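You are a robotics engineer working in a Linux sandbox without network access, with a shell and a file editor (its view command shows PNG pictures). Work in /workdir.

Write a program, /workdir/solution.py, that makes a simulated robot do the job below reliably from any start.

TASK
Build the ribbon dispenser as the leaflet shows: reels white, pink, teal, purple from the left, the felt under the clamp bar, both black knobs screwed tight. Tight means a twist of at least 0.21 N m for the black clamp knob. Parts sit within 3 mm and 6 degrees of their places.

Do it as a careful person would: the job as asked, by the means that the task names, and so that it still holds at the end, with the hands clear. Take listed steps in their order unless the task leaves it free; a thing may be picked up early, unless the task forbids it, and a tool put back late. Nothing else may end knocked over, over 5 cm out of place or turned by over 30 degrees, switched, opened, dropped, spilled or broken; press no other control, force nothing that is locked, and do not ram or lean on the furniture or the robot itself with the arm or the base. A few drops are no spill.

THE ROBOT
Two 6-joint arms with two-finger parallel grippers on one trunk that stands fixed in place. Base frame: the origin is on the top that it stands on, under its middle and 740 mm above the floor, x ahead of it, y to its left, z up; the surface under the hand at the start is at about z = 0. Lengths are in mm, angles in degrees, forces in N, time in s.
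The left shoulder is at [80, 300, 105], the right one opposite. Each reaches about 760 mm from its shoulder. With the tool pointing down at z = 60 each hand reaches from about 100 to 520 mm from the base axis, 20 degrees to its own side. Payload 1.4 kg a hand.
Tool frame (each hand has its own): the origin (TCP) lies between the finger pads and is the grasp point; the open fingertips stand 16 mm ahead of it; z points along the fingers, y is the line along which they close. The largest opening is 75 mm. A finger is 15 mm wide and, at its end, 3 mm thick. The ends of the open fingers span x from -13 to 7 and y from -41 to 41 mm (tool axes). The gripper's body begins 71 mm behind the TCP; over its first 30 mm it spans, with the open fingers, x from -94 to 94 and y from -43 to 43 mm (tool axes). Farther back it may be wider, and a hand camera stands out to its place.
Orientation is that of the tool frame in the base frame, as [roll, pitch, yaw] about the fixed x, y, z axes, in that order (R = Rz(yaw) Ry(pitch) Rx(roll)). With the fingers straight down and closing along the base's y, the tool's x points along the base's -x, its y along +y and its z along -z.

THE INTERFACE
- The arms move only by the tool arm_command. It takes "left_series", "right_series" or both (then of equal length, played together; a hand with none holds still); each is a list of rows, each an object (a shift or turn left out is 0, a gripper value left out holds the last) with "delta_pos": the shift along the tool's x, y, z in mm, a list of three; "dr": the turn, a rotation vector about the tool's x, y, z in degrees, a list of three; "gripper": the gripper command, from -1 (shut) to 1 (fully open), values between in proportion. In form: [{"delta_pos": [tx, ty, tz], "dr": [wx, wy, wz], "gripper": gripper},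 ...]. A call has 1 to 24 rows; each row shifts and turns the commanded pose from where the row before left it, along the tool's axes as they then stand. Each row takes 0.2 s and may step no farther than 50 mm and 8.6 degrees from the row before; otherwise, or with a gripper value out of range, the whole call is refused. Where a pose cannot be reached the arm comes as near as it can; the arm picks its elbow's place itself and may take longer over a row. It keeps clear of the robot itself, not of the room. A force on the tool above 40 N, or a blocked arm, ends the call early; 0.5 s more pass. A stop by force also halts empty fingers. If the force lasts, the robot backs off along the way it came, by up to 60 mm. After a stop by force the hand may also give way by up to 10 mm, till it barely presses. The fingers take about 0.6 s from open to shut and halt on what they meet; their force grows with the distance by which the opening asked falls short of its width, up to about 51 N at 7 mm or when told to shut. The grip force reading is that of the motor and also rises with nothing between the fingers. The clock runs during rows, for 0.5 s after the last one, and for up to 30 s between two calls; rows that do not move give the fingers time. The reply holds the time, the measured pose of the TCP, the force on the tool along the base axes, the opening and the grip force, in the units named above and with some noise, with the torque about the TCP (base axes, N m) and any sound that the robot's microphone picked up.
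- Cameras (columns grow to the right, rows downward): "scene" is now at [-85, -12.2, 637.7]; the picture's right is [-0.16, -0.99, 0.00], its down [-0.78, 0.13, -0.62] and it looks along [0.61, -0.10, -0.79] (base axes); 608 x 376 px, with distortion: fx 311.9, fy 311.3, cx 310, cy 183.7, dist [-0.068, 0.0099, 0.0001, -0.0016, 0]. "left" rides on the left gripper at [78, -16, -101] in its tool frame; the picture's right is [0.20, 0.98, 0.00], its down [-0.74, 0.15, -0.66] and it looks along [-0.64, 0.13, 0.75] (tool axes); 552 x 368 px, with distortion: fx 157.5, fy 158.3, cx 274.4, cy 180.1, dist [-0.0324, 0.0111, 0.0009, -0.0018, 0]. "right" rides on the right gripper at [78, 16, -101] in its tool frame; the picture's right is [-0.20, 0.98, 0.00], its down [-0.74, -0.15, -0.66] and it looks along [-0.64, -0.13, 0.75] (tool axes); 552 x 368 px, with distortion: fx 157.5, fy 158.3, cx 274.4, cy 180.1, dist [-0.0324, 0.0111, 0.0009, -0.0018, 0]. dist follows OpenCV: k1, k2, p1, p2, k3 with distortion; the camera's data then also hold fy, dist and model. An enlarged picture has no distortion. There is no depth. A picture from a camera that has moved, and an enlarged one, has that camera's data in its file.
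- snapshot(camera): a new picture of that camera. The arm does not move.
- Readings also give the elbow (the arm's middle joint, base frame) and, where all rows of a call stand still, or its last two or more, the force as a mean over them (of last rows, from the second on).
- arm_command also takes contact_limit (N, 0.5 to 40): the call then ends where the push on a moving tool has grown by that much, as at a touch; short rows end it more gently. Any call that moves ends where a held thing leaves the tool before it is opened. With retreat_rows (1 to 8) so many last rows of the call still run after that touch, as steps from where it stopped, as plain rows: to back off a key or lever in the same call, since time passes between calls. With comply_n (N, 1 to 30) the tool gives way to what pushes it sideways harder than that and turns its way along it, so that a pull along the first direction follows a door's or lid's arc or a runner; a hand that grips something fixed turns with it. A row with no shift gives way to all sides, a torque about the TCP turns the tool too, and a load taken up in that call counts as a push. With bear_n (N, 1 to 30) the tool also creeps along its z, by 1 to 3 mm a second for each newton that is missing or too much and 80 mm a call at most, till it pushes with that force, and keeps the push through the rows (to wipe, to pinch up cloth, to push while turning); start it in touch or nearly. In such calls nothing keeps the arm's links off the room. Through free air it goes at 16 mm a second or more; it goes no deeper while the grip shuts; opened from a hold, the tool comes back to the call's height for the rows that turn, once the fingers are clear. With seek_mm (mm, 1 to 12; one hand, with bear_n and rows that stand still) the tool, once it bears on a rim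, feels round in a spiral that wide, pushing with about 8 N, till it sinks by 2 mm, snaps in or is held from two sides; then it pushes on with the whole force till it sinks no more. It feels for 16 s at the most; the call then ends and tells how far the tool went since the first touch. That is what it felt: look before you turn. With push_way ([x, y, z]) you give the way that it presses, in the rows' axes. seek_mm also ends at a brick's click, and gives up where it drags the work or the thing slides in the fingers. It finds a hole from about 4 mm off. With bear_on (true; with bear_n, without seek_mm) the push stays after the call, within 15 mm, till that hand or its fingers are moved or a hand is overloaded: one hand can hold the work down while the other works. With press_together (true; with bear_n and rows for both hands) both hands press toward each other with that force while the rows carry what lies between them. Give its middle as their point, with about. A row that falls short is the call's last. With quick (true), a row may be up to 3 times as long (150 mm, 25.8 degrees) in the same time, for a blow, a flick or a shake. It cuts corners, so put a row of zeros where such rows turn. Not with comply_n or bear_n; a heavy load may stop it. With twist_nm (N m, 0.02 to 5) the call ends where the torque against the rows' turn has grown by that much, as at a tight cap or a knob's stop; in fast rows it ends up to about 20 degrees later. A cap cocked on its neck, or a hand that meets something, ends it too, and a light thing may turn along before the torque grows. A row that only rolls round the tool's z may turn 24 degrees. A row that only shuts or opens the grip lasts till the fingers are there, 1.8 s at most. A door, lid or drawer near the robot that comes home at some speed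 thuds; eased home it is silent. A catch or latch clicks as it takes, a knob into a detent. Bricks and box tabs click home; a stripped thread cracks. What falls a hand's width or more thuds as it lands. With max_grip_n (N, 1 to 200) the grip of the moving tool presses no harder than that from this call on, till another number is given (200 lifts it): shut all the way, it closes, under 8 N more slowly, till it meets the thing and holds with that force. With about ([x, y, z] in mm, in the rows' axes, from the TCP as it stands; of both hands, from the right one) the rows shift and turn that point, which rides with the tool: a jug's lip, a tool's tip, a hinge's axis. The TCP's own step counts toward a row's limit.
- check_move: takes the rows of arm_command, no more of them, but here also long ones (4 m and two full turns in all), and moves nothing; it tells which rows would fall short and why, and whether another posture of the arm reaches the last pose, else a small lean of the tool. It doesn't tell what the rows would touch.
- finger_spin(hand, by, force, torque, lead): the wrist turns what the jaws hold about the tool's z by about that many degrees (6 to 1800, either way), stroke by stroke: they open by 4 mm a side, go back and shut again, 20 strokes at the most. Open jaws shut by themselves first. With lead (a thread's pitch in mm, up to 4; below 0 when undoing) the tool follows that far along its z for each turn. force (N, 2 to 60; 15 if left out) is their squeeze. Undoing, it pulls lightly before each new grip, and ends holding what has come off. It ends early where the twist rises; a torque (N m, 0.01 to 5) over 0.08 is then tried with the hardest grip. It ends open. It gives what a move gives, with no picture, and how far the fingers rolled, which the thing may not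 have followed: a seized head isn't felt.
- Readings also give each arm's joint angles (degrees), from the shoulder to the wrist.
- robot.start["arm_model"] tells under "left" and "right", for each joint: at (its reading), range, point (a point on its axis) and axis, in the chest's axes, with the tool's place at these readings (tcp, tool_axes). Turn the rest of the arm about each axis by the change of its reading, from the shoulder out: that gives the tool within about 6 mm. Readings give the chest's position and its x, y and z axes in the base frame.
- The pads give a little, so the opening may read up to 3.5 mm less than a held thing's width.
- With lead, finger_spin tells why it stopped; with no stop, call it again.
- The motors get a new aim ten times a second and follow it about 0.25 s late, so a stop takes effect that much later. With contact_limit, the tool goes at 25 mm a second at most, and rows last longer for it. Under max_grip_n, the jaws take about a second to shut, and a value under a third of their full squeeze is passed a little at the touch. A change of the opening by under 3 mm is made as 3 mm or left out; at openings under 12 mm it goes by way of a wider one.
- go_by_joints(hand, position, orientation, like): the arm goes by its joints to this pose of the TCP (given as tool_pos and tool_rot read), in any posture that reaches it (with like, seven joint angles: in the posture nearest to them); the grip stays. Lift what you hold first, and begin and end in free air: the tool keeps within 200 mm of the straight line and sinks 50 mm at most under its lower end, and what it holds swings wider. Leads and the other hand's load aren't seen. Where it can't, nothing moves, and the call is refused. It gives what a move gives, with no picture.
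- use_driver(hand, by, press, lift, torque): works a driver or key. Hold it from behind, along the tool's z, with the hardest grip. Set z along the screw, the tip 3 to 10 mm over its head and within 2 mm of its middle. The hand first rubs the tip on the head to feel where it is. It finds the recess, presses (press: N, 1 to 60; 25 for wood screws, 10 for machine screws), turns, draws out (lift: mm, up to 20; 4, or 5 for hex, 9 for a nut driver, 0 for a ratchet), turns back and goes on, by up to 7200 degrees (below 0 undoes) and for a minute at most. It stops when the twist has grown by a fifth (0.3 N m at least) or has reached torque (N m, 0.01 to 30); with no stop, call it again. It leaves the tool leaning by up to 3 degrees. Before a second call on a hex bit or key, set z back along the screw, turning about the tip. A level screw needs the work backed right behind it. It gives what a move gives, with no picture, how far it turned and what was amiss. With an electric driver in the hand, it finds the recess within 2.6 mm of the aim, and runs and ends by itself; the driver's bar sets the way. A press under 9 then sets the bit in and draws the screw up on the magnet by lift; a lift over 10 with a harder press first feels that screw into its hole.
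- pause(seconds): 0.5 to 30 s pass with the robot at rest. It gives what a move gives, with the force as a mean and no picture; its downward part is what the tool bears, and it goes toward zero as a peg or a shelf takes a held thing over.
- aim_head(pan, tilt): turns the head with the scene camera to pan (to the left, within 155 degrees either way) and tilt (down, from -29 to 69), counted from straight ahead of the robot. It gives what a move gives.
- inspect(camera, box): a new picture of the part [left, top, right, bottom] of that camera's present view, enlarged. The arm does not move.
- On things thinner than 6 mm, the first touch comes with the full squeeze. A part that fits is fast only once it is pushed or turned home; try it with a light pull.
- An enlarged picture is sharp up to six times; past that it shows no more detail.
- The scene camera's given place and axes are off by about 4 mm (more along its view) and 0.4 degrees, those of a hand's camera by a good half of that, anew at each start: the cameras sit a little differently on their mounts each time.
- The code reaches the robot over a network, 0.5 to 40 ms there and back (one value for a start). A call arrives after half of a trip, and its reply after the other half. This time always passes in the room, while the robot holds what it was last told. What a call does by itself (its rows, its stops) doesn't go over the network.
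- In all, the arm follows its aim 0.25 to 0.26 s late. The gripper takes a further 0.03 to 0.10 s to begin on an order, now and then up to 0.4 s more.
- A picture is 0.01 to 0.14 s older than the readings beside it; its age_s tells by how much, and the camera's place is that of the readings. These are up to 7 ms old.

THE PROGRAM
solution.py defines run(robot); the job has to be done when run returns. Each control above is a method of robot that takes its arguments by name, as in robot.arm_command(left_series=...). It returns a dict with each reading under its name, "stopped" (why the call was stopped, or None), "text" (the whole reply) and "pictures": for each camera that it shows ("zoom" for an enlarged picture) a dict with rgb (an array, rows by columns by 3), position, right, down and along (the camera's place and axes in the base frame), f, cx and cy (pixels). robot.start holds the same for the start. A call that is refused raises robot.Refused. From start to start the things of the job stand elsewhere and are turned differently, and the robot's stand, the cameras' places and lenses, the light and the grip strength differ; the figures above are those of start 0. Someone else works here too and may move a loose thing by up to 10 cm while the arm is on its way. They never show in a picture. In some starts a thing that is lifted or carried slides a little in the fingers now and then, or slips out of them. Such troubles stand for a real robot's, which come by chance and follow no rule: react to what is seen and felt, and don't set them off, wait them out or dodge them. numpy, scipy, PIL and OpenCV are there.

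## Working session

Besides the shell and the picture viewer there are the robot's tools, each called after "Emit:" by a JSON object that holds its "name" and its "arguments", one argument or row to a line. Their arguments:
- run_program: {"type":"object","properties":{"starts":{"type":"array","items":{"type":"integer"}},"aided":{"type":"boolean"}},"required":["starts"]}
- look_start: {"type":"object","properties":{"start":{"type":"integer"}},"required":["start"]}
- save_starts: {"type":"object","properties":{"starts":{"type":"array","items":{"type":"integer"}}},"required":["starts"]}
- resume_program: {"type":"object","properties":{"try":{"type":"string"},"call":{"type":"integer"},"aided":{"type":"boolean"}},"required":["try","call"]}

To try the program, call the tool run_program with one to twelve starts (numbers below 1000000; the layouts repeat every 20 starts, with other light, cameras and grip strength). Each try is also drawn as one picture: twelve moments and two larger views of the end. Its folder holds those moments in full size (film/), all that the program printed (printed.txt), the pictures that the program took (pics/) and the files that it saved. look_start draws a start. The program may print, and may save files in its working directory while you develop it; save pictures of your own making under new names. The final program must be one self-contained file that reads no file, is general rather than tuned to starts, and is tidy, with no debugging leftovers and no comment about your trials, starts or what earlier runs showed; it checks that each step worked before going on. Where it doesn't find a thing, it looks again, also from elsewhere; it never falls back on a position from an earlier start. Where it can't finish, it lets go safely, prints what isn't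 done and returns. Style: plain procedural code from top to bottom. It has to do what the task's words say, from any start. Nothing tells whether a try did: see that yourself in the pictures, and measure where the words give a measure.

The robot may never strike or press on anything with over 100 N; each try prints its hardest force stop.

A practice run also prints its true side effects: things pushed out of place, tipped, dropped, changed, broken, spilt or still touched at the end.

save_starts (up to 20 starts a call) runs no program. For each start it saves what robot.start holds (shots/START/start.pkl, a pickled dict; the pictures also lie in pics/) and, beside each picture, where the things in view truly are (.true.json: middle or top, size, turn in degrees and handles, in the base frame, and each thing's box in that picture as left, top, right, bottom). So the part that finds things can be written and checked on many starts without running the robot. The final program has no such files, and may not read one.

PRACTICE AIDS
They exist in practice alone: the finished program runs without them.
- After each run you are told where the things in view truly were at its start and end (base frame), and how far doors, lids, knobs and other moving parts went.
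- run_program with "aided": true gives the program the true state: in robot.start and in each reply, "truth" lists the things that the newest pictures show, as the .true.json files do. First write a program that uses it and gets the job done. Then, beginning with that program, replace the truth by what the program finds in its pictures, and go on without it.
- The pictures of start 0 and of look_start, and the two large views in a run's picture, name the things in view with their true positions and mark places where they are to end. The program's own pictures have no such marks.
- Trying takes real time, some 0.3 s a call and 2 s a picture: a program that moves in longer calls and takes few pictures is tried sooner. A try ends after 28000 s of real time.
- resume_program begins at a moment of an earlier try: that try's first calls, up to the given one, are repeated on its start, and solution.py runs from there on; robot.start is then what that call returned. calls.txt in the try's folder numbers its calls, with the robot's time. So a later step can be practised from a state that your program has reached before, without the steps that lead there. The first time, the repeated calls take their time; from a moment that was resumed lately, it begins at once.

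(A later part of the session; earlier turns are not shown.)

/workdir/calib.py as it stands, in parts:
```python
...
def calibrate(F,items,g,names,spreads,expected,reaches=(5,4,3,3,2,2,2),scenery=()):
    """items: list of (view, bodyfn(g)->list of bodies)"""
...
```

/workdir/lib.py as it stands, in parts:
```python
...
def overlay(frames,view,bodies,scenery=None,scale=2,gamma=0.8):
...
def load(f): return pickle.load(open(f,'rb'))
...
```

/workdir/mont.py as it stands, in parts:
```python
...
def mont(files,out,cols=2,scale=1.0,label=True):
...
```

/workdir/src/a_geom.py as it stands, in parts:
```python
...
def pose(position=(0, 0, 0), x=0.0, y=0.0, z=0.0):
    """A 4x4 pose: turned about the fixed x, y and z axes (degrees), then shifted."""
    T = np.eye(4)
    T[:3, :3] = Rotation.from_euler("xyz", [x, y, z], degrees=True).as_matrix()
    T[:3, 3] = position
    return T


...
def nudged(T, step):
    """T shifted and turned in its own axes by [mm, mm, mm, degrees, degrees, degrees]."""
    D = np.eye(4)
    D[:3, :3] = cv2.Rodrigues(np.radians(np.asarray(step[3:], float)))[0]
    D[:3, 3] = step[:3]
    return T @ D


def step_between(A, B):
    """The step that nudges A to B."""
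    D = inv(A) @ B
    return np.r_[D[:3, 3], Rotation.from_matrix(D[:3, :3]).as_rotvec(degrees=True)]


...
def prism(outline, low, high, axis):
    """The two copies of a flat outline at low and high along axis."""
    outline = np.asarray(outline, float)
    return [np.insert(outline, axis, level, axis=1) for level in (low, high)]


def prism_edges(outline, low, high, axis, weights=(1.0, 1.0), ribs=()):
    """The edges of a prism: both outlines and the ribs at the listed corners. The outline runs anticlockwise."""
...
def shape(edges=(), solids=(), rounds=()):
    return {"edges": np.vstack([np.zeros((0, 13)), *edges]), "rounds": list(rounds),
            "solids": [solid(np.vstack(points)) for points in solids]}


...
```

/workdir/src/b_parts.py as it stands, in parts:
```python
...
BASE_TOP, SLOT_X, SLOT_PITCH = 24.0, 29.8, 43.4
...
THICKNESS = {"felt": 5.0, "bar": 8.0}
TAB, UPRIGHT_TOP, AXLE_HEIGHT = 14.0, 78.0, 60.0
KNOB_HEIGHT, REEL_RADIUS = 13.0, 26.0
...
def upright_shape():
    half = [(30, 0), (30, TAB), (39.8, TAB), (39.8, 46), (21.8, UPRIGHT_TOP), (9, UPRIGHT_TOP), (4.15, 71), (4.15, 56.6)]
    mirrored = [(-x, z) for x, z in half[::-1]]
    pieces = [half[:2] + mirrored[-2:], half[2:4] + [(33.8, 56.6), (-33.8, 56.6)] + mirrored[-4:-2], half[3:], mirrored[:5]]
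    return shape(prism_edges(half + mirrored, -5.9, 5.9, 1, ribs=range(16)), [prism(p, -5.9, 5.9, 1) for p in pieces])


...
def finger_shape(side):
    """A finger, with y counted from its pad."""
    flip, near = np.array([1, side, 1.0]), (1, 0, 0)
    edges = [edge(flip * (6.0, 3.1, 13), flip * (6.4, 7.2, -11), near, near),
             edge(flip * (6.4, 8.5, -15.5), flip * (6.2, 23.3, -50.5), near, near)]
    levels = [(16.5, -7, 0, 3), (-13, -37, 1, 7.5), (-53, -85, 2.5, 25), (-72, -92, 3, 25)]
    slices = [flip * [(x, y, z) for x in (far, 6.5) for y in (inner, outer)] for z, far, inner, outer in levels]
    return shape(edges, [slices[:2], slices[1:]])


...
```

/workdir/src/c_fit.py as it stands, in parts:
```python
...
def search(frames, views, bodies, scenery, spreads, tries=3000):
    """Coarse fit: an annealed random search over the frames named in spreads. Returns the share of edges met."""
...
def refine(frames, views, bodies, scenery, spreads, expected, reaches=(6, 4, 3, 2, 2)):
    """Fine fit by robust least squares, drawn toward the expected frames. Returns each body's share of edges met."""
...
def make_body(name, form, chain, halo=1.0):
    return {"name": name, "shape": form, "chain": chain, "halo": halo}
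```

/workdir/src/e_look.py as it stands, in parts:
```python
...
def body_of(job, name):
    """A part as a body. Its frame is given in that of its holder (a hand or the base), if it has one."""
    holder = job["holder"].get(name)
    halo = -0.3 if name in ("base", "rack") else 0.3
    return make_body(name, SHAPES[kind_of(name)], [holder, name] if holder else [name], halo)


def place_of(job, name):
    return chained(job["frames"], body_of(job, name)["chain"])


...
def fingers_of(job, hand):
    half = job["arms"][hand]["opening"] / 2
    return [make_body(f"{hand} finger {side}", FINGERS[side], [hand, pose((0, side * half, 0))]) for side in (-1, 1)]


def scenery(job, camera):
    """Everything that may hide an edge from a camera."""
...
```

```bash
cd /workdir; cat solution.py exp.py lib.py calib.py mont.py
```

```text
import sys; sys.path.insert(0,'/workdir')
from exp import *
def run(robot):
    job=begin(robot); aided(job); F=job['frames']
    for h,s in SIDE.items():
        move(job,h,pointing((380,s*296,145),0,5),pointing((220,s*300,140),0,5))
        calibrate_mount(job,h)
    v=look(job,'scene',corners_of(job,'base'))
    fit(job,[v],['base'],{'scene':[4,4,4,.4,.4,.4]},[('scene',['base'])])
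    h='left'; name='upright 4'; ups=[f'upright {k}' for k in range(5)]
    grip=pointing((14,0,62),0,30)
    move(job,h,moved(place_of(job,name)@grip,(0,0,70)),opening=28)
    v=look(job,h); A=ups+['rack','bar','felt','base']
    fit(job,[v],A,{h:[6,6,6,2.5,2.5,2.5]},[(h,A)])
    move(job,h,moved(place_of(job,name)@grip,(0,0,40)))
    v=look(job,h,corners_of(job,name,'upright 3'))
    fit(job,[v],[name,'upright 3','rack','base'],{h:[2,2,2,.5,.5,.5],name:[1,.5,.2,.5,.1,.5]},[(h,[name,'upright 3'])])
    move(job,h,place_of(job,name)@grip,stride=12)
    v=look(job,h,corners_of(job,name,'upright 3'))
    fit(job,[v],[name,'upright 3','rack','base'],{h:[2,2,2,.5,.5,.5],name:[1,.5,.2,.5,.1,.5]},[(h,[name,'upright 3'])])
    log(job,'off',gap(place_of(job,name)@grip,F[h]))
    set_grip(job,h,0); hand_over(job,name,h)
    move(job,h,moved(F[h],(0,0,32)),stride=10)
    v=look(job,h,corners_of(job,name))
    fit(job,[v],[name],{name:[2,1,2,1,2,1]},[(name,[name])])
    slot=F['base']@pose((SLOT_X,2*SLOT_PITCH,BASE_TOP+25))
    move(job,h,slot@inv(F[name]))
    move(job,'right',pointing((300,-150,140),60,30),pointing((344,-110,110),85,35))
    for hh in ('right','left'):
        v=look(job,hh)
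        fit(job,[v],['base'],{hh:[6,6,6,2.5,2.5,2.5]},[(hh,['base'])])
    vs=[look(job,c,np.vstack([corners_of(job,name),carry(F['base'],[(0,60,24),(60,110,24)])])) for c in ('left','right','scene')]
    fit(job,vs,['base',name],{name:[2,1,2,1,2,1],'left':[2,2,2,.5,.5,.5],'right':[2,2,2,.5,.5,.5]},[(name,[name])])
    v=look(job,'right',carry(place_of(job,name),[(-30,0,0),(30,0,14)]),3)
    fit(job,[v],['base',name],{name:[.1]*6})
    v=look(job,'left',carry(place_of(job,name),[(-30,0,0),(30,0,14)]),3)
    fit(job,[v],['base',name],{name:[.1]*6})
import sys; sys.path.insert(0,'/workdir')
from lib import *
def aided(job):
    T=job['robot'].start['truth']; F=job['frames']; H=job['holder']
    def put(n,c,z,yaw): F[n]=pose((c[0],c[1],z),z=yaw); H[n]=None
    k=u=0
    for t in T:
        n,c=t['name'],t['centre']
        if 'upright' in n and 'board' not in n: put(f'upright {u}',c,8,t['yaw']+90); u+=1
        if 'felt' in n: put('felt',c,16,t['yaw']+90)
        if 'bar' in n: put('bar',c,16,t['yaw']+90)
        if 'knob' in n: put(f'knob {k}',c,t['foot_top_z'][0],0); k+=1
        if n.endswith('reel'): put(n.split()[0],c,34,t['yaw'])
        if n=='board of uprights': put('rack',c,0,t['yaw']+90)
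    put('base',(314,-60),0,0)
import glob,pickle,os,json,time
_src=''.join(open(f).read() for f in sorted(glob.glob('/workdir/src/*.py')))
exec(compile(_src,'all.py','exec'))
np.set_printoptions(precision=2,suppress=True,linewidth=200)
def overlay(frames,view,bodies,scenery=None,scale=2,gamma=0.8):
    im=(255*(view['rgb'][:,:,::-1]/255.)**gamma).astype(np.uint8); im=cv2.resize(im,None,fx=scale,fy=scale,interpolation=cv2.INTER_CUBIC)
    for b in bodies:
        px,n,w,_=visible_edges(frames,view,b,bodies if scenery is None else scenery)
        if not len(px): continue
        m,c=match_edges(view,px,n,2)
        for p,mm,cc in zip(px,m,c):
            q=tuple(int(v) for v in np.round(((p+0.5)*scale-0.5)*16))
            cv2.circle(im,q,12,(0,255,0) if abs(mm)<1.3 and cc>0.15 else (0,0,255),-1,cv2.LINE_AA,4)
    return im
def load(f): return pickle.load(open(f,'rb'))
def readpose(r,h): return pose(r[h+'_tool_pos'],*r[h+'_tool_rot'])
from lib import *
def calibrate(F,items,g,names,spreads,expected,reaches=(5,4,3,3,2,2,2),scenery=()):
    """items: list of (view, bodyfn(g)->list of bodies)"""
    keys=list(spreads); prior=np.r_[1/np.concatenate([spreads[k] for k in keys])**2,np.full(len(names),1/3.**2)]
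    g0=dict(g)
    for reach in reaches:
        A=[];M=[];W=[]
        for v,fn in items:
            B=fn(g); Bs=[fn({**g,n:g[n]+1e-4}) for n in names]
            def vv(gg):
                u=dict(v); u['centre']=v['centre']+gg.get('pix',0); return u
            for i,b in enumerate(B):
                sc=list(scenery)+B
                px,nr,w,sl=visible_edges(F,vv(g),b,sc,keys)
                if not len(px): continue
                m,c=match_edges(v,px,nr,reach)
                cols=[]
                for n,bb in zip(names,Bs):
                    p2=visible_edges(F,vv({**g,n:g[n]+1e-4}),bb[i],sc)[0]
                    cols.append(np.sum((p2-px)*nr,axis=1)*1e4 if len(p2)==len(px) else np.zeros(len(px)))
                A.append(np.c_[np.einsum('ni,nij->nj',nr,sl),np.array(cols).T]);M.append(m);W.append(w*c)
        A=np.vstack(A);M=np.concatenate(M);W=np.concatenate(W)
        drift=np.r_[np.concatenate([step_between(expected[k],F[k]) for k in keys]),[g[n]-g0[n] for n in names]]
        s=np.zeros(len(prior))
        for wd in (.5,.35,.3):
            t=.25*W/(1+((M-A@s)/(wd*reach))**2); N=A.T@(A*t[:,None])+np.diag(prior); s=np.linalg.solve(N,A.T@(t*M)-prior*drift)
        for i,k in enumerate(keys): F[k]=nudged(F[k],s[6*i:6*i+6])
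        for i,n in enumerate(names): g[n]+=s[6*len(keys)+i]
    sd=np.sqrt(np.diag(np.linalg.inv(N)))[6*len(keys):]
    print(' '.join(f'{n}={g[n]:.2f}({d:.2f})' for n,d in zip(names,sd)),'rms',np.sqrt(np.sum(t*M**2)/t.sum()).round(2))
import sys,cv2,numpy as np
def mont(files,out,cols=2,scale=1.0,label=True):
    ims=[cv2.imread(f) if isinstance(f,str) else f for f in files]
    h=max(i.shape[0] for i in ims); w=max(i.shape[1] for i in ims)
    o=[]
    for f,i in zip(files,ims):
        c=np.zeros((h,w,3),np.uint8); c[:i.shape[0],:i.shape[1]]=i
        if scale!=1: c=cv2.resize(c,None,fx=scale,fy=scale,interpolation=cv2.INTER_CUBIC if scale>1 else cv2.INTER_AREA)
        if label and isinstance(f,str): cv2.putText(c,f.split('/')[-1][:-4],(3,14),0,0.5,(0,255,255),1)
        o.append(c)
    while len(o)%cols: o.append(o[0]*0)
    cv2.imwrite(out,np.vstack([np.hstack(o[k:k+cols]) for k in range(0,len(o),cols)]))
if __name__=='__main__':
    mont(sys.argv[4:],sys.argv[1],int(sys.argv[2]),float(sys.argv[3]))
```

```bash
cd /workdir; cat runs/008_start0/log.txt; ls runs/008_start0 runs/008_start0/o; python3 mont.py /tmp/a.png 2 1.5 runs/008_start0/o/001.jpg runs/008_start0/o/002.jpg runs/008_start0/o/013.jpg runs/008_start0/o/014.jpg
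```

```text
   2.2 send left 8 at [220.3 300.4 140.6] lag [-0.3 -0.4 -0.6 -0.   0.2 -0.1] F [4.4, -3.2, 2.9] w 74.9  
   2.2 mount left {'left finger -1': np.float64(0.5365561816947948), 'left finger 1': np.float64(0.6145145100680909)} [-1.22  0.56  0.1  -0.01 -0.05  0.01]
   2.2    shot 1
   4.5 send right 8 at [ 222.5 -301.9  138.7] lag [-2.5  1.9  1.3  0.   0.1  0.2] F [3.1, 1.5, 1.5] w 74.9  
   4.5 mount right {'right finger -1': np.float64(0.6157840285365314), 'right finger 1': np.float64(0.6060041794893767)} [ 0.85  0.27  0.83 -0.01  0.03 -0.02]
   4.5    shot 2
   4.5 fit {'base': 0.97} scene: [ 1.93 -1.31  0.1   0.04  0.14  0.19] +-[2.16 1.9  0.58 0.15 0.16 0.08]
   4.5    shot 3
   7.2 send left 8 at [400.  154.2 140. ] lag [ 0.  -2.2  0.  -0.  -0.4  0.3] F [-5.4, 3.7, -3.2] w 28.1  
   7.2 fit {'upright 0': 0.9, 'upright 1': 0.9, 'upright 2': 0.89, 'upright 3': 0.9, 'upright 4': 0.93, 'rack': 1.0, 'bar': 0.0, 'felt': 0.0, 'base': 1.0} left: [2.58 1.26 1.83 0.92 1.39 1.11] +-[0.59 0.32 0.63 0.15 0.42 0.08]
   7.2    shot 4
   8.4 send left 1 at [401.14 152.49 110.29] lag [-1.14 -0.49 -0.28  0.17 -0.02  0.23] F [3.7, -1.2, 2.6] w 28.1  
   8.4 fit {'upright 4': 0.89, 'upright 3': 0.87, 'rack': 0.97, 'base': 0.0} left: [-0.09  0.54  0.26  0.08 -0.11  0.35] +-[0.29 0.33 0.38 0.21 0.22 0.17] upright 4: [-0.38  0.05  0.    0.25  0.01 -0.  ] +-[0.28 0.21 0.19 0.23 0.1  0.23]
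   8.4    shot 5
  10.2 send left 4 at [400.12 152.16  72.5 ] lag [-0.47 -0.37 -2.5   0.05 -0.02  0.11] F [5.1, -2.6, 1.9] w 28.1  
  10.2 fit {'upright 4': 0.83, 'upright 3': 0.85, 'rack': 0.91, 'base': 0.0} left: [-0.64 -0.1   0.22  0.01 -0.06  0.18] +-[0.22 0.21 0.25 0.19 0.27 0.16] upright 4: [-0.09  0.02  0.03  0.06  0.01 -0.07] +-[0.32 0.2  0.18 0.22 0.1  0.21]
  10.2    shot 6
  10.2 off [ 1.23  0.33  2.61 -0.02 -0.04 -0.21]
  11.5 grip left 0 -> 11.4 51.2 F [0.9, -0.6, 0.5] 
  12.8 send left 4 at [400.21 152.08  97.46] lag [ 0.61 -0.6   6.2  -0.32 -0.8  -0.  ] F [-0.8, -0.7, -1.8] w 11.4  
  12.8 fit {'upright 4': 0.92} upright 4: [-0.15  0.46  0.58 -0.45 -0.41 -0.23] +-[0.43 0.12 0.33 0.15 0.66 0.18]
  12.8    shot 7
  14.6 send left 5 at [359.43  26.72 110.09] lag [ 0.29 -1.05  1.84 -0.3  -0.2   0.34] F [-4.2, 6.2, -2.6] w 11.4  
  18.0 send right 14 at [ 343.6 -109.5  109.8] lag [ 0.4  -0.5   0.2   0.11  0.07  0.06] F [-1.1, 0.0, -1.1] w 74.9  
  18.0 fit {'base': 0.99} right: [ 6.25  3.08  0.99 -1.81  1.    3.9 ] +-[0.32 0.84 0.57 0.47 0.26 0.27]
  18.0    shot 8
  18.0 fit {'base': 1.0} left: [ 1.24  0.68  1.85 -0.27  0.21 -0.23] +-[0.65 0.41 1.03 0.29 0.52 0.24]
  18.0    shot 9
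  18.0 fit {'base': 0.94, 'upright 4': 0.69} upright 4: [ 0.95  0.26 -0.14 -0.08 -0.   -0.16] +-[0.31 0.14 0.25 0.16 0.31 0.22] left: [-0.11  0.02 -0.18 -0.03  0.12 -0.02] +-[0.25 0.2  0.36 0.14 0.21 0.14] right: [ 0.47  0.08 -0.42  0.05 -0.11  0.09] +-[0.31 0.57 0.5  0.19 0.14 0.13]
  18.0    shot 10
  18.0    shot 11
  18.0    shot 12
  18.0 fit {'base': 0.98, 'upright 4': 0.79} upright 4: [-0.01  0.02  0.02 -0.01  0.01 -0.  ] +-[0.07 0.1  0.08 0.1  0.08 0.1 ]
  18.0    shot 13
  18.0 fit {'base': 0.99, 'upright 4': 0.73} upright 4: [-0.   -0.06 -0.01 -0.   -0.   -0.01] +-[0.1  0.04 0.1  0.08 0.1  0.07]
  18.0    shot 14
runs/008_start0:
calls.txt
film
film.png
log.txt
o
pics
printed.txt
solution.py

runs/008_start0/o:
001.jpg
001.pkl
002.jpg
002.pkl
003.jpg
003.pkl
004.jpg
004.pkl
005.jpg
005.pkl
006.jpg
006.pkl
007.jpg
007.pkl
008.jpg
008.pkl
009.jpg
009.pkl
010.jpg
010.pkl
011.jpg
011.pkl
012.jpg
012.pkl
013.jpg
013.pkl
014.jpg
014.pkl
```

View /tmp/a.png

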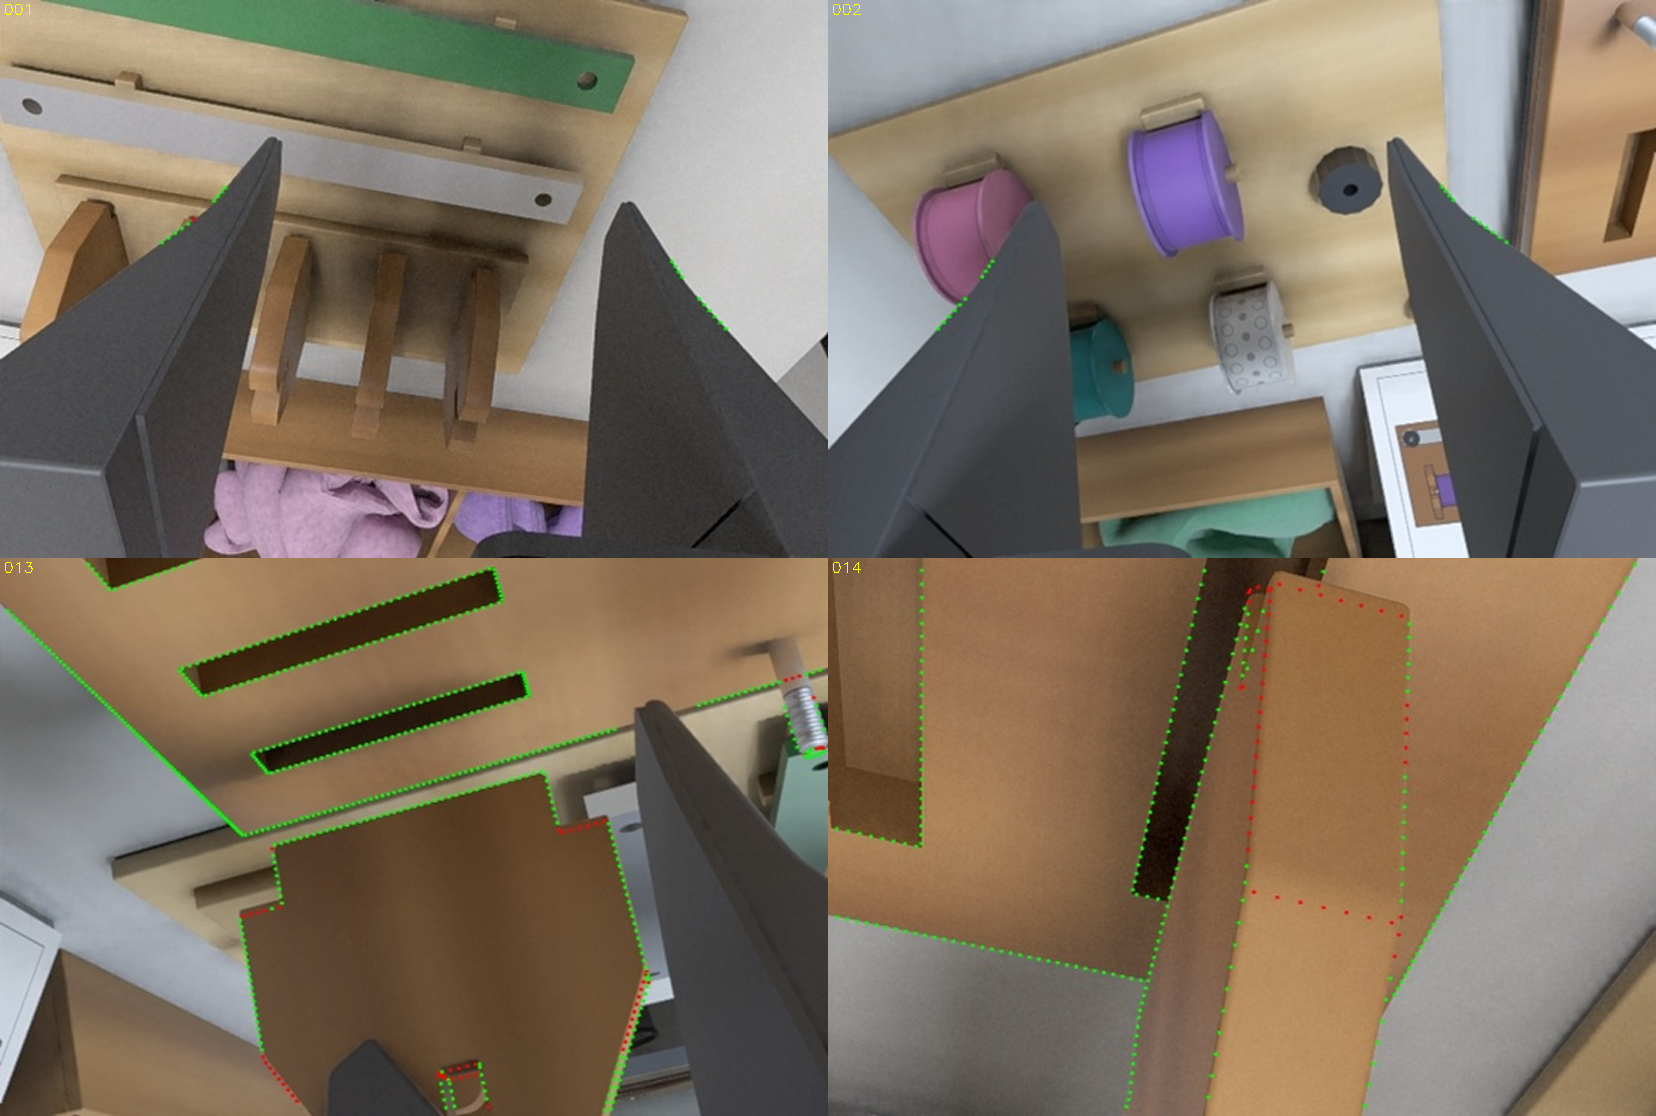

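```bash
cd /workdir; cat fin2.py; cat cal4.py | head -60
```

```text
from calib import *
from mont import mont
g=dict(x0=5.5,y0=2.8,x1=5.5,y1=6.5,x2=5.5,y2=24,x3=-12,y3=.5,x4=-70,y4=3,zr=-60,xr=4)
def fing(g,s):
    m=np.array([1,s,1.]);n=(1,0,0)
    E=[edge(m*(g['x0'],g['y0'],13),m*(g['x1'],g['y1'],-11),n,n),edge(m*(g['x1'],g['y1']+1.3,-15.5),m*(g['x2'],g['y2']-1.3,-50.5),n,n)]
    if 'far' in g:
        n=(0,-s,0); E+=[edge(m*(g['x3'],g['y3'],g['z3']),m*(g['x4'],g['y4'],g['z4']),n,n)]
    return shape(E)
def bodies(g,w): return [make_body(f'f{s}',fing(g,s),[pose((0,s*w/2,0))]) for s in (-1,1)]
F={};items=[];sp={};VV=[]
def add(name,ps,ws,Hs):
    M=inv(Hs[0])@camera_pose(ps[0]); F[name]=M; sp[name]=np.array([1.5,1.5,2.5,.25,.25,.25])
    vs=[make_view(p,[name]) for p in ps]; E={name:M}
    search(F,vs[-1:],bodies(g,ws[-1]),[],{name:sp[name]}); q=refine(F,vs[-1:],bodies(g,ws[-1]),[],{name:sp[name]},E)
    for v,w in zip(vs,ws): items.append((v,lambda g,w=w:bodies(g,w)))
    return M
EX={}
for st in (0,1):
  for h in ('left','right'):
    ps=[load(f'runs/007_start{st}/f_{h}_{a}.pkl') for a in (1,-0.6,0.2)]
    EX[f'{h}{st}']=add(f'{h}{st}',ps,[p['read'][h+'_gripper_width'] for p in ps],[readpose(p['read'],h) for p in ps])
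for st in range(2,20):
  d=load(f'shots/{st}/start.pkl')
  for h in ('left','right'):
    EX[f'{h}{st}']=add(f'{h}{st}',[d['pictures'][h]],[d[h+'_gripper_width']],[readpose(d,h)])
for k in range(2): calibrate(F,items,g,['x0','y0','x1','y1','x2','y2'],sp,EX)
D=np.array([step_between(EX[k],F[k]) for k in F]); print(D[:4],D.mean(0),D.std(0))
print(np.array([EX[k][:3,3] for k in F]).std(0))
def bp(st,h,a,uv,s,y):
    p=load(f'runs/007_start{st}/f_{h}_{a}.pkl'); v=make_view(p,[]); C=F[f'{h}{st}']; w=p['read'][h+'_gripper_width']
    d=C[:3,:3]@np.r_[(np.array(uv)-v['centre'])/v['focal'],1]
    z=0
    for i in range(5):
        X=C[:3,3]+d*(s*(w/2+y(z))-C[1,3])/d[1]; z=X[2]
    return X
for uv in [(1048,161),(1016,235),(1000,372),(985,470),(968,838),(1240,740),(1065,175)]: print(bp(1,'left',0.2,(uv[0]/3-.33,uv[1]/3-.33+50),1,lambda z:0.3+0.04*(16-z)))
mont([overlay(F,v,fn(g),scale=1) for v,fn in items[:6]],'pics/m.png',3)
pickle.dump((F,EX),open('cal_mount.pkl','wb'))
from calib import *
from mont import mont
def reel(g):
    y=np.array([0,1.,0]);E=[];R=[];S=[]
    for s in (-1,1):
        E+=[ring(s*g['w']*y,g['R'],s*y),ring(s*g['wi']*y,g['R'],-s*y),ring(s*g['a']*y,g['ra']-.3,s*y)]
        R+=[(s*(g['w']+.3)*y,s*(g['a']-.5)*y,g['ra'],1)]
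        S+=[prism(circle(g['R'],count=32),s*g['wi'],s*g['w'],1)]
    R+=[(-10*y,10*y,g['r'],1)]; S+=[prism(circle(g['r'],count=32),-g['wi'],g['wi'],1)]
    return shape(E,S,R)
def knob(g):
    z=np.array([0,0,1.])
    return shape([ring(g['h']*z,g['kr'],z),ring(0*z,g['kr'],-z,weight=.5),ring(g['h']*z,g['hr'],z,True)],[prism(circle(g['kr'],count=32),0,g['h'],2)],[(0*z,g['h']*z,g['kr'],1)])
def board_shape(hx,hy,z0,z1,x=0): return shape(prism_edges(rectangle(hx,hy,x),z0,z1,2,(0,0.5)),[prism(rectangle(hx,hy,x),z0,z1,2)])
g=dict(w=15,wi=13,R=26,r=23.5,ra=3.5,a=20.5,h=13,kr=13.7,hr=3)
F={'tray':pose((334,-342,0),z=2),'pu':pose((283,-324,34),z=2),'pi':pose((287,-414,34),z=2),'wh':pose((383,-320,34),z=2),'te':pose((387,-410,34),z=2),'kn':pose((314,-262,8))}
fn=lambda g:[make_body('tray',board_shape(100,125,0,8),['tray'],-0.5),make_body('kn',knob(g),['kn'])]+[make_body(n,reel(g),[n]) for n in ('pu','pi','wh','te')]
B=fn(g);V={}
for grp in (['006_start0/b_r1','006_start0/b_r1x','006_start0/b_r1y','006_start0/b_r1z'],['006_start0/b_r2','006_start0/b_r2y','006_start0/b_r2z']):
    ps=[load(f'runs/{n}.pkl') for n in grp]; name=grp[0]; cam=ps[0]['cam']
    H=readpose(ps[0]['read'],cam)
    F[name]=H; vs=[make_view(p,[name,inv(H)@camera_pose(p)]) for p in ps]; V[name]=vs
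    sp={name:np.array([5,5,5,3,3,3.])}
    s=search(F,vs[:1],B,B,sp); refine(F,vs[:1],B,B,sp,{name:H}); q=refine(F,vs,B,B,sp,{name:H})
    print(name,round(s,2),q[0],step_between(H,F[name]))
sp={k:np.array([5,5,5,3,3,3.]) for k in V}
for k in ('pu','pi','wh','te'): sp[k]=np.array([.4,.4,.1,.01,.01,.5])
sp['kn']=np.array([.4,.4,.1,.01,.01,.01])
items=[(v,fn) for vs in V.values() for v in vs]
E=dict(F)
for k in range(2): calibrate(F,items,g,[k for k in g if k!='R'],sp,E)
mont([overlay(F,v,fn(g),scale=1) for vs in V.values() for v in vs[1:]],'pics/m.png',3)
F,V=load('cal_rack.pkl')
def upright(g):
    half=[(g['t'],0),(g['t'],g['z1']),(g['b'],g['z1']),(g['b'],g['z2']),(g['x3'],78),(g['x4'],78),(g['n'],g['z5']),(g['n'],g['z6'])]
    o=half+[(-x,z) for x,z in half[::-1]]
    S=[prism([(-g['t'],0),(g['t'],0),(g['t'],g['z1']),(-g['t'],g['z1'])],-6,6,1),prism([(-g['b'],g['z1']),(g['b'],g['z1']),(g['b'],g['z2']),(33,g['z6']),(-33,g['z6']),(-g['b'],g['z2'])],-6,6,1)]+[prism([(s*x,z) for x,z in half[3:]],-6,6,1) for s in (-1,1)]
    return shape(prism_edges(o,-g['th'],g['th'],1,(1,1),range(16)),S)
g=dict(t=30,z1=14,b=40,z2=46,x3=22,x4=9.2,n=4.2,z5=72,z6=57,th=6)
for k in range(5): F[f'u{k}']=pose((385.5+(k-2)*.25,244-46*(k-2),8),z=.3)
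blk=make_body('blk',shape([],[prism(rectangle(50,115,55),0,16,2)]),['rack'],0)
fn=lambda g:[make_body(f'u{k}',upright(g),[f'u{k}']) for k in range(5)]
sp={f'u{k}':np.array([1.5,.5,.1,.3,.01,.3]) for k in range(5)}; sp.update({k:np.array([.3,.3,.3,.1,.1,.1]) for k in V})
items=[(v,fn) for vs in V.values() for v in vs]; E=dict(F)
for k in range(2): calibrate(F,items,g,list(g),sp,E,scenery=[blk])
```

```bash
cd /workdir; cat >> lib.py <<'E'
def loadshot(f):
    d=load(f); v=d['view']; v['rgb']=cv2.imdecode(d['png'],1); v['smooth']=cv2.GaussianBlur(v['rgb'].astype(np.float32),(0,0),0.8)
    job={'frames':d['frames'],'holder':d['holder'],'arms':d['arms'],'reply':{'t':0}}
    return job,v
E
cat > cal5.py <<'E'
from calib import *
from mont import mont
job,_=loadshot('runs/008_start0/o/014.pkl'); F=job['frames']
vs=[loadshot(f'runs/008_start0/o/{n:03d}.pkl')[1] for n in (10,11,13,14)]
def upright(g):
    half=[(g['t'],0),(g['t'],g['z1']),(g['b'],g['z1']),(g['b'],g['z2']),(g['x3'],78),(g['x4'],78),(g['n'],g['z5']),(g['n'],g['z6'])]
    o=half+[(-x,z) for x,z in half[::-1]]
    S=[prism([(-g['t'],0),(g['t'],0),(g['t'],g['z1']),(-g['t'],g['z1'])],-g['th'],g['th'],1),prism([(-g['b'],g['z1']),(g['b'],g['z1']),(g['b'],g['z2']),(33,g['z6']),(-33,g['z6']),(-g['b'],g['z2'])],-g['th'],g['th'],1)]+[prism([(s*x,z) for x,z in half[3:]],-g['th'],g['th'],1) for s in (-1,1)]
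    return shape(prism_edges(o,-g['th'],g['th'],1,(1,1),range(16)),S)
g=dict(t=30,z1=13,b=39.8,z2=45.5,x3=21.7,x4=8.8,n=4.13,z5=70.5,z6=56,th=5.9)
fn=lambda g:[make_body('upright 4',upright(g),['left','upright 4']),body_of(job,'base')]
sc=[b for h in ('left','right') for b in fingers_of(job,h)]
sp={'upright 4':np.array([2,1,2,1,2,1.]),'left':np.array([2,2,2,.5,.5,.5]),'right':np.array([2,2,2,.5,.5,.5])}
E=dict(F); items=[(v,fn) for v in vs]
for k in range(3): calibrate(F,items,g,list(g),sp,E,scenery=sc)
mont([overlay(F,v,fn(g),sc+fn(g),scale=1.5) for v in vs],'/tmp/a.png',2)
E
python3 cal5.py
```

```text
t=29.72(0.20) z1=12.44(0.17) b=39.69(0.10) z2=44.72(0.37) x3=21.85(0.30) x4=9.02(0.53) n=4.08(0.15) z5=70.07(1.20) z6=55.51(0.24) th=5.84(0.04) rms 0.25
t=29.72(0.21) z1=12.44(0.17) b=39.70(0.10) z2=44.69(0.36) x3=21.87(0.30) x4=9.03(0.53) n=4.07(0.15) z5=69.97(1.23) z6=55.50(0.24) th=5.83(0.04) rms 0.25
t=29.72(0.21) z1=12.44(0.17) b=39.70(0.10) z2=44.68(0.36) x3=21.87(0.30) x4=9.03(0.53) n=4.07(0.15) z5=69.95(1.25) z6=55.50(0.24) th=5.83(0.04) rms 0.25
```

View /tmp/a.png

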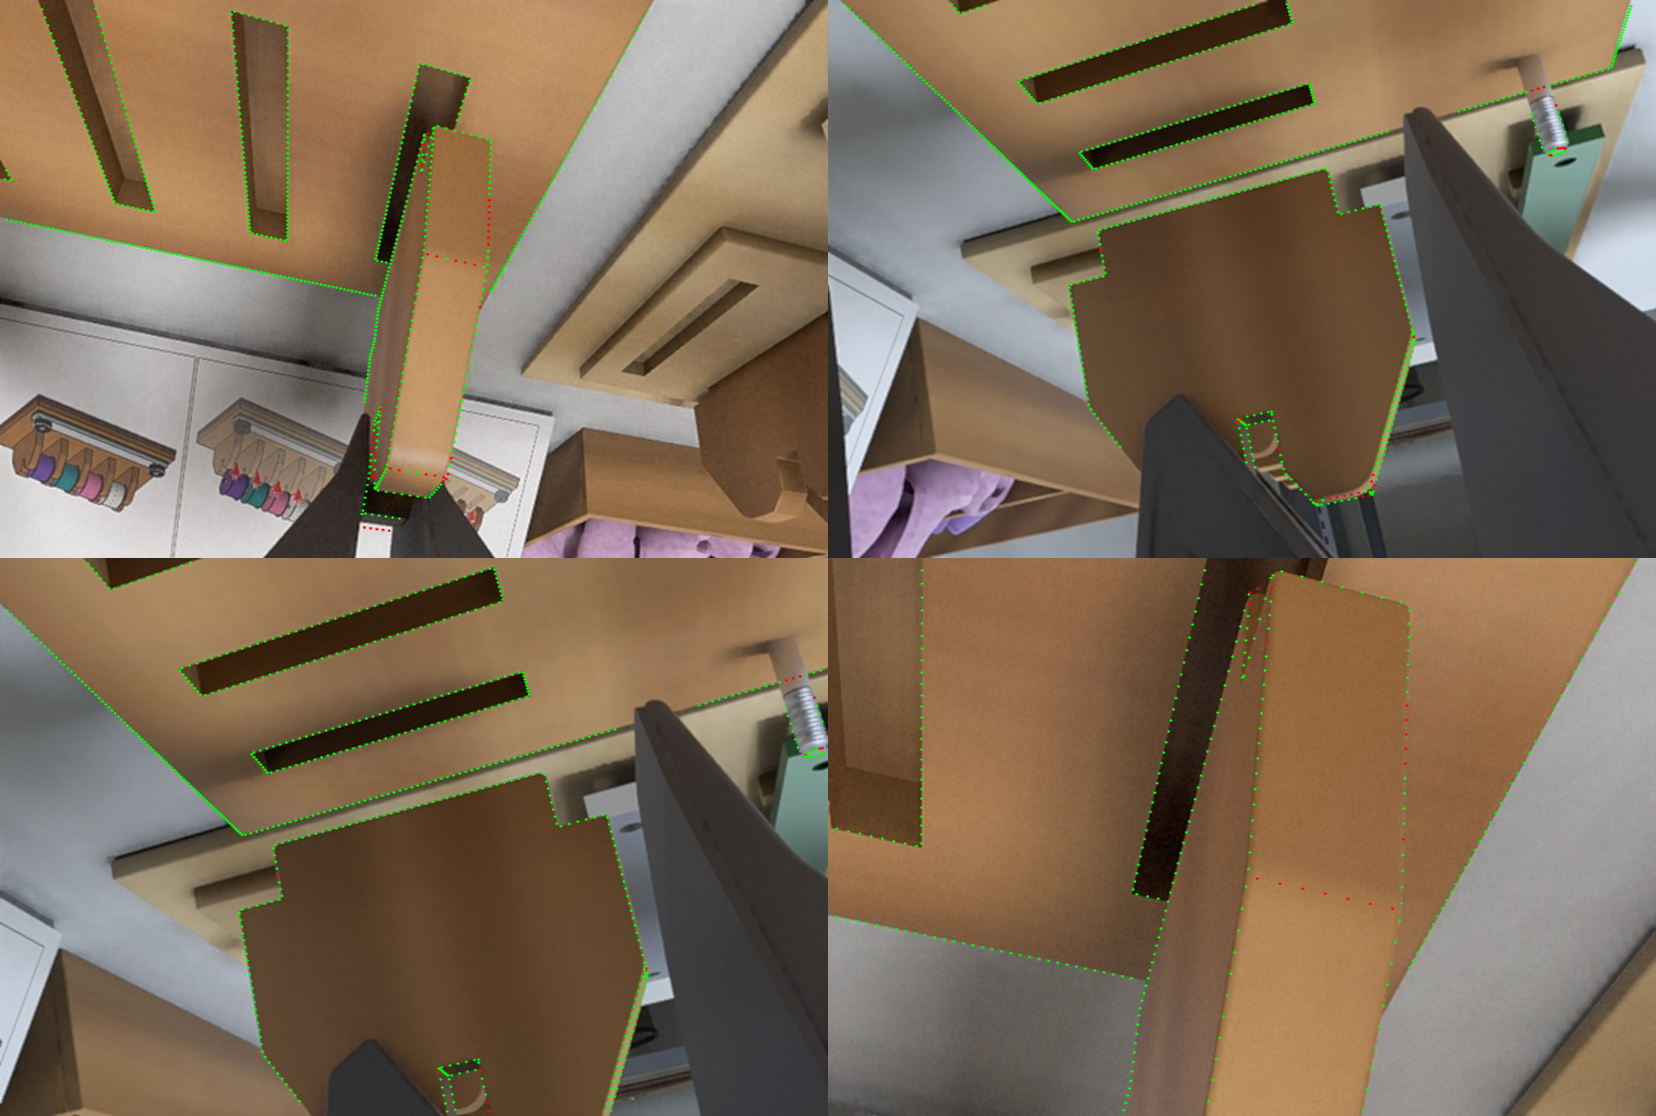

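```bash
cd /workdir; python3 - <<'E'
import re
s=open('src/b_parts.py').read()
s=s.replace("TAB, UPRIGHT_TOP, AXLE_HEIGHT = 14.0, 78.0, 60.0","TAB, UPRIGHT_TOP, AXLE_HEIGHT = 12.45, 78.0, 59.0")
s=s.replace("""    half = [(30, 0), (30, TAB), (39.8, TAB), (39.8, 46), (21.8, UPRIGHT_TOP), (9, UPRIGHT_TOP), (4.15, 71), (4.15, 56.6)]""",
"""    half = [(29.75, 0), (29.75, TAB), (39.7, TAB), (39.7, 44.7), (21.85, UPRIGHT_TOP), (9, UPRIGHT_TOP), (4.1, 70), (4.1, 55.5)]""")
s=s.replace("[(33.8, 56.6), (-33.8, 56.6)]","[(33.9, 55.5), (-33.9, 55.5)]").replace("-5.9, 5.9","-5.84, 5.84")
s=s.replace("for x in (far, 6.5)","for x in (far, 6.0)")
open('src/b_parts.py','w').write(s)
E
cat > t1.py <<'E'
from lib import *
from mont import mont
ims=[]
for n,h in ((1,'left'),(2,'right')):
    job,v=loadshot(f'runs/008_start0/o/{n:03d}.pkl'); F=job['frames']; m=h+' mount'
    sp={m:np.array([1.5,1.5,2.5,.2,.2,.2])}; E=dict(F)
    search(F,[v],fingers_of(job,h),[],sp); q=refine(F,[v],fingers_of(job,h),[],sp,E)
    print(q,step_between(E[m],F[m])); ims.append(overlay(F,v,fingers_of(job,h),[],1))
mont(ims,'/tmp/a.png',2)
job,_=loadshot('runs/008_start0/o/014.pkl'); F=job['frames']; F0=dict(F)
V={n:loadshot(f'runs/008_start0/o/{n:03d}.pkl')[1] for n in (9,10,11,13,14)}
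name='upright 4'
for ns in ((10,11,13,14),(10,),(10,14),(9,)):
  for st in ([0,0,0,0,0,0],[1,.3,1,0,1,0],[-1,-.3,1,0,-1,.5]):
    F.update(F0); F[name]=nudged(F[name],np.array(st,float)); E=dict(F)
    sp={name:np.array([2,1,2,1,2,1.]),'left':np.array([2,2,2,.5,.5,.5]),'right':np.array([2,2,2,.5,.5,.5])}
    q=refine(F,[V[n] for n in ns],[body_of(job,name),body_of(job,'base')],scenery(job,'left'),sp,E)
    print(ns,step_between(F['base']@pose((SLOT_X,2*SLOT_PITCH,BASE_TOP)),place_of(job,name)),q[1][name])
E
python3 t1.py
```

```text
({'left finger -1': np.float64(0.9712173788604503), 'left finger 1': np.float64(1.0)}, {'left mount': array([0.47, 0.5 , 1.3 , 0.18, 0.18, 0.15])}) [-0.03  0.39 -0.58  0.03 -0.02 -0.05]
({'right finger -1': np.float64(1.0), 'right finger 1': np.float64(1.0)}, {'right mount': array([0.47, 0.49, 1.27, 0.18, 0.18, 0.15])}) [ 0.03 -0.1   0.4   0.   -0.   -0.02]
(10, 11, 13, 14) [ 0.28  2.44 21.37  0.15  0.56  0.15] [0.15 0.05 0.15 0.09 0.17 0.1 ]
(10, 11, 13, 14) [ 0.28  2.44 21.37  0.15  0.57  0.15] [0.15 0.05 0.15 0.09 0.17 0.1 ]
(10, 11, 13, 14) [ 0.28  2.44 21.38  0.15  0.56  0.15] [0.15 0.05 0.15 0.09 0.17 0.1 ]
(10,) [ 0.34  2.48 20.8   0.09  0.86  0.05] [0.48 0.15 0.47 0.19 0.88 0.23]
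(10,) [ 0.24  2.49 20.68  0.07  1.13  0.06] [0.49 0.15 0.47 0.2  0.89 0.23]
(10,) [ 0.47  2.46 21.14  0.15  0.3   0.08] [0.46 0.15 0.47 0.19 0.84 0.23]
(10, 14) [ 0.32  2.46 21.04  0.1   0.57  0.11] [0.31 0.06 0.36 0.12 0.59 0.11]
(10, 14) [ 0.31  2.46 21.03  0.1   0.61  0.12] [0.31 0.06 0.36 0.12 0.6  0.11]
(10, 14) [ 0.38  2.45 21.23  0.14  0.3   0.1 ] [0.31 0.06 0.37 0.12 0.61 0.11]
(9,) [ 0.42  2.53 20.83  0.08  0.54  0.02] [0.98 0.4  1.   0.44 1.31 0.57]
(9,) [ 0.42  2.59 20.86  0.11  0.69  0.05] [0.98 0.41 0.98 0.45 1.34 0.56]
(9,) [ 0.25  2.44 21.61  0.12 -0.15  0.23] [0.97 0.4  1.01 0.45 1.36 0.58]
```

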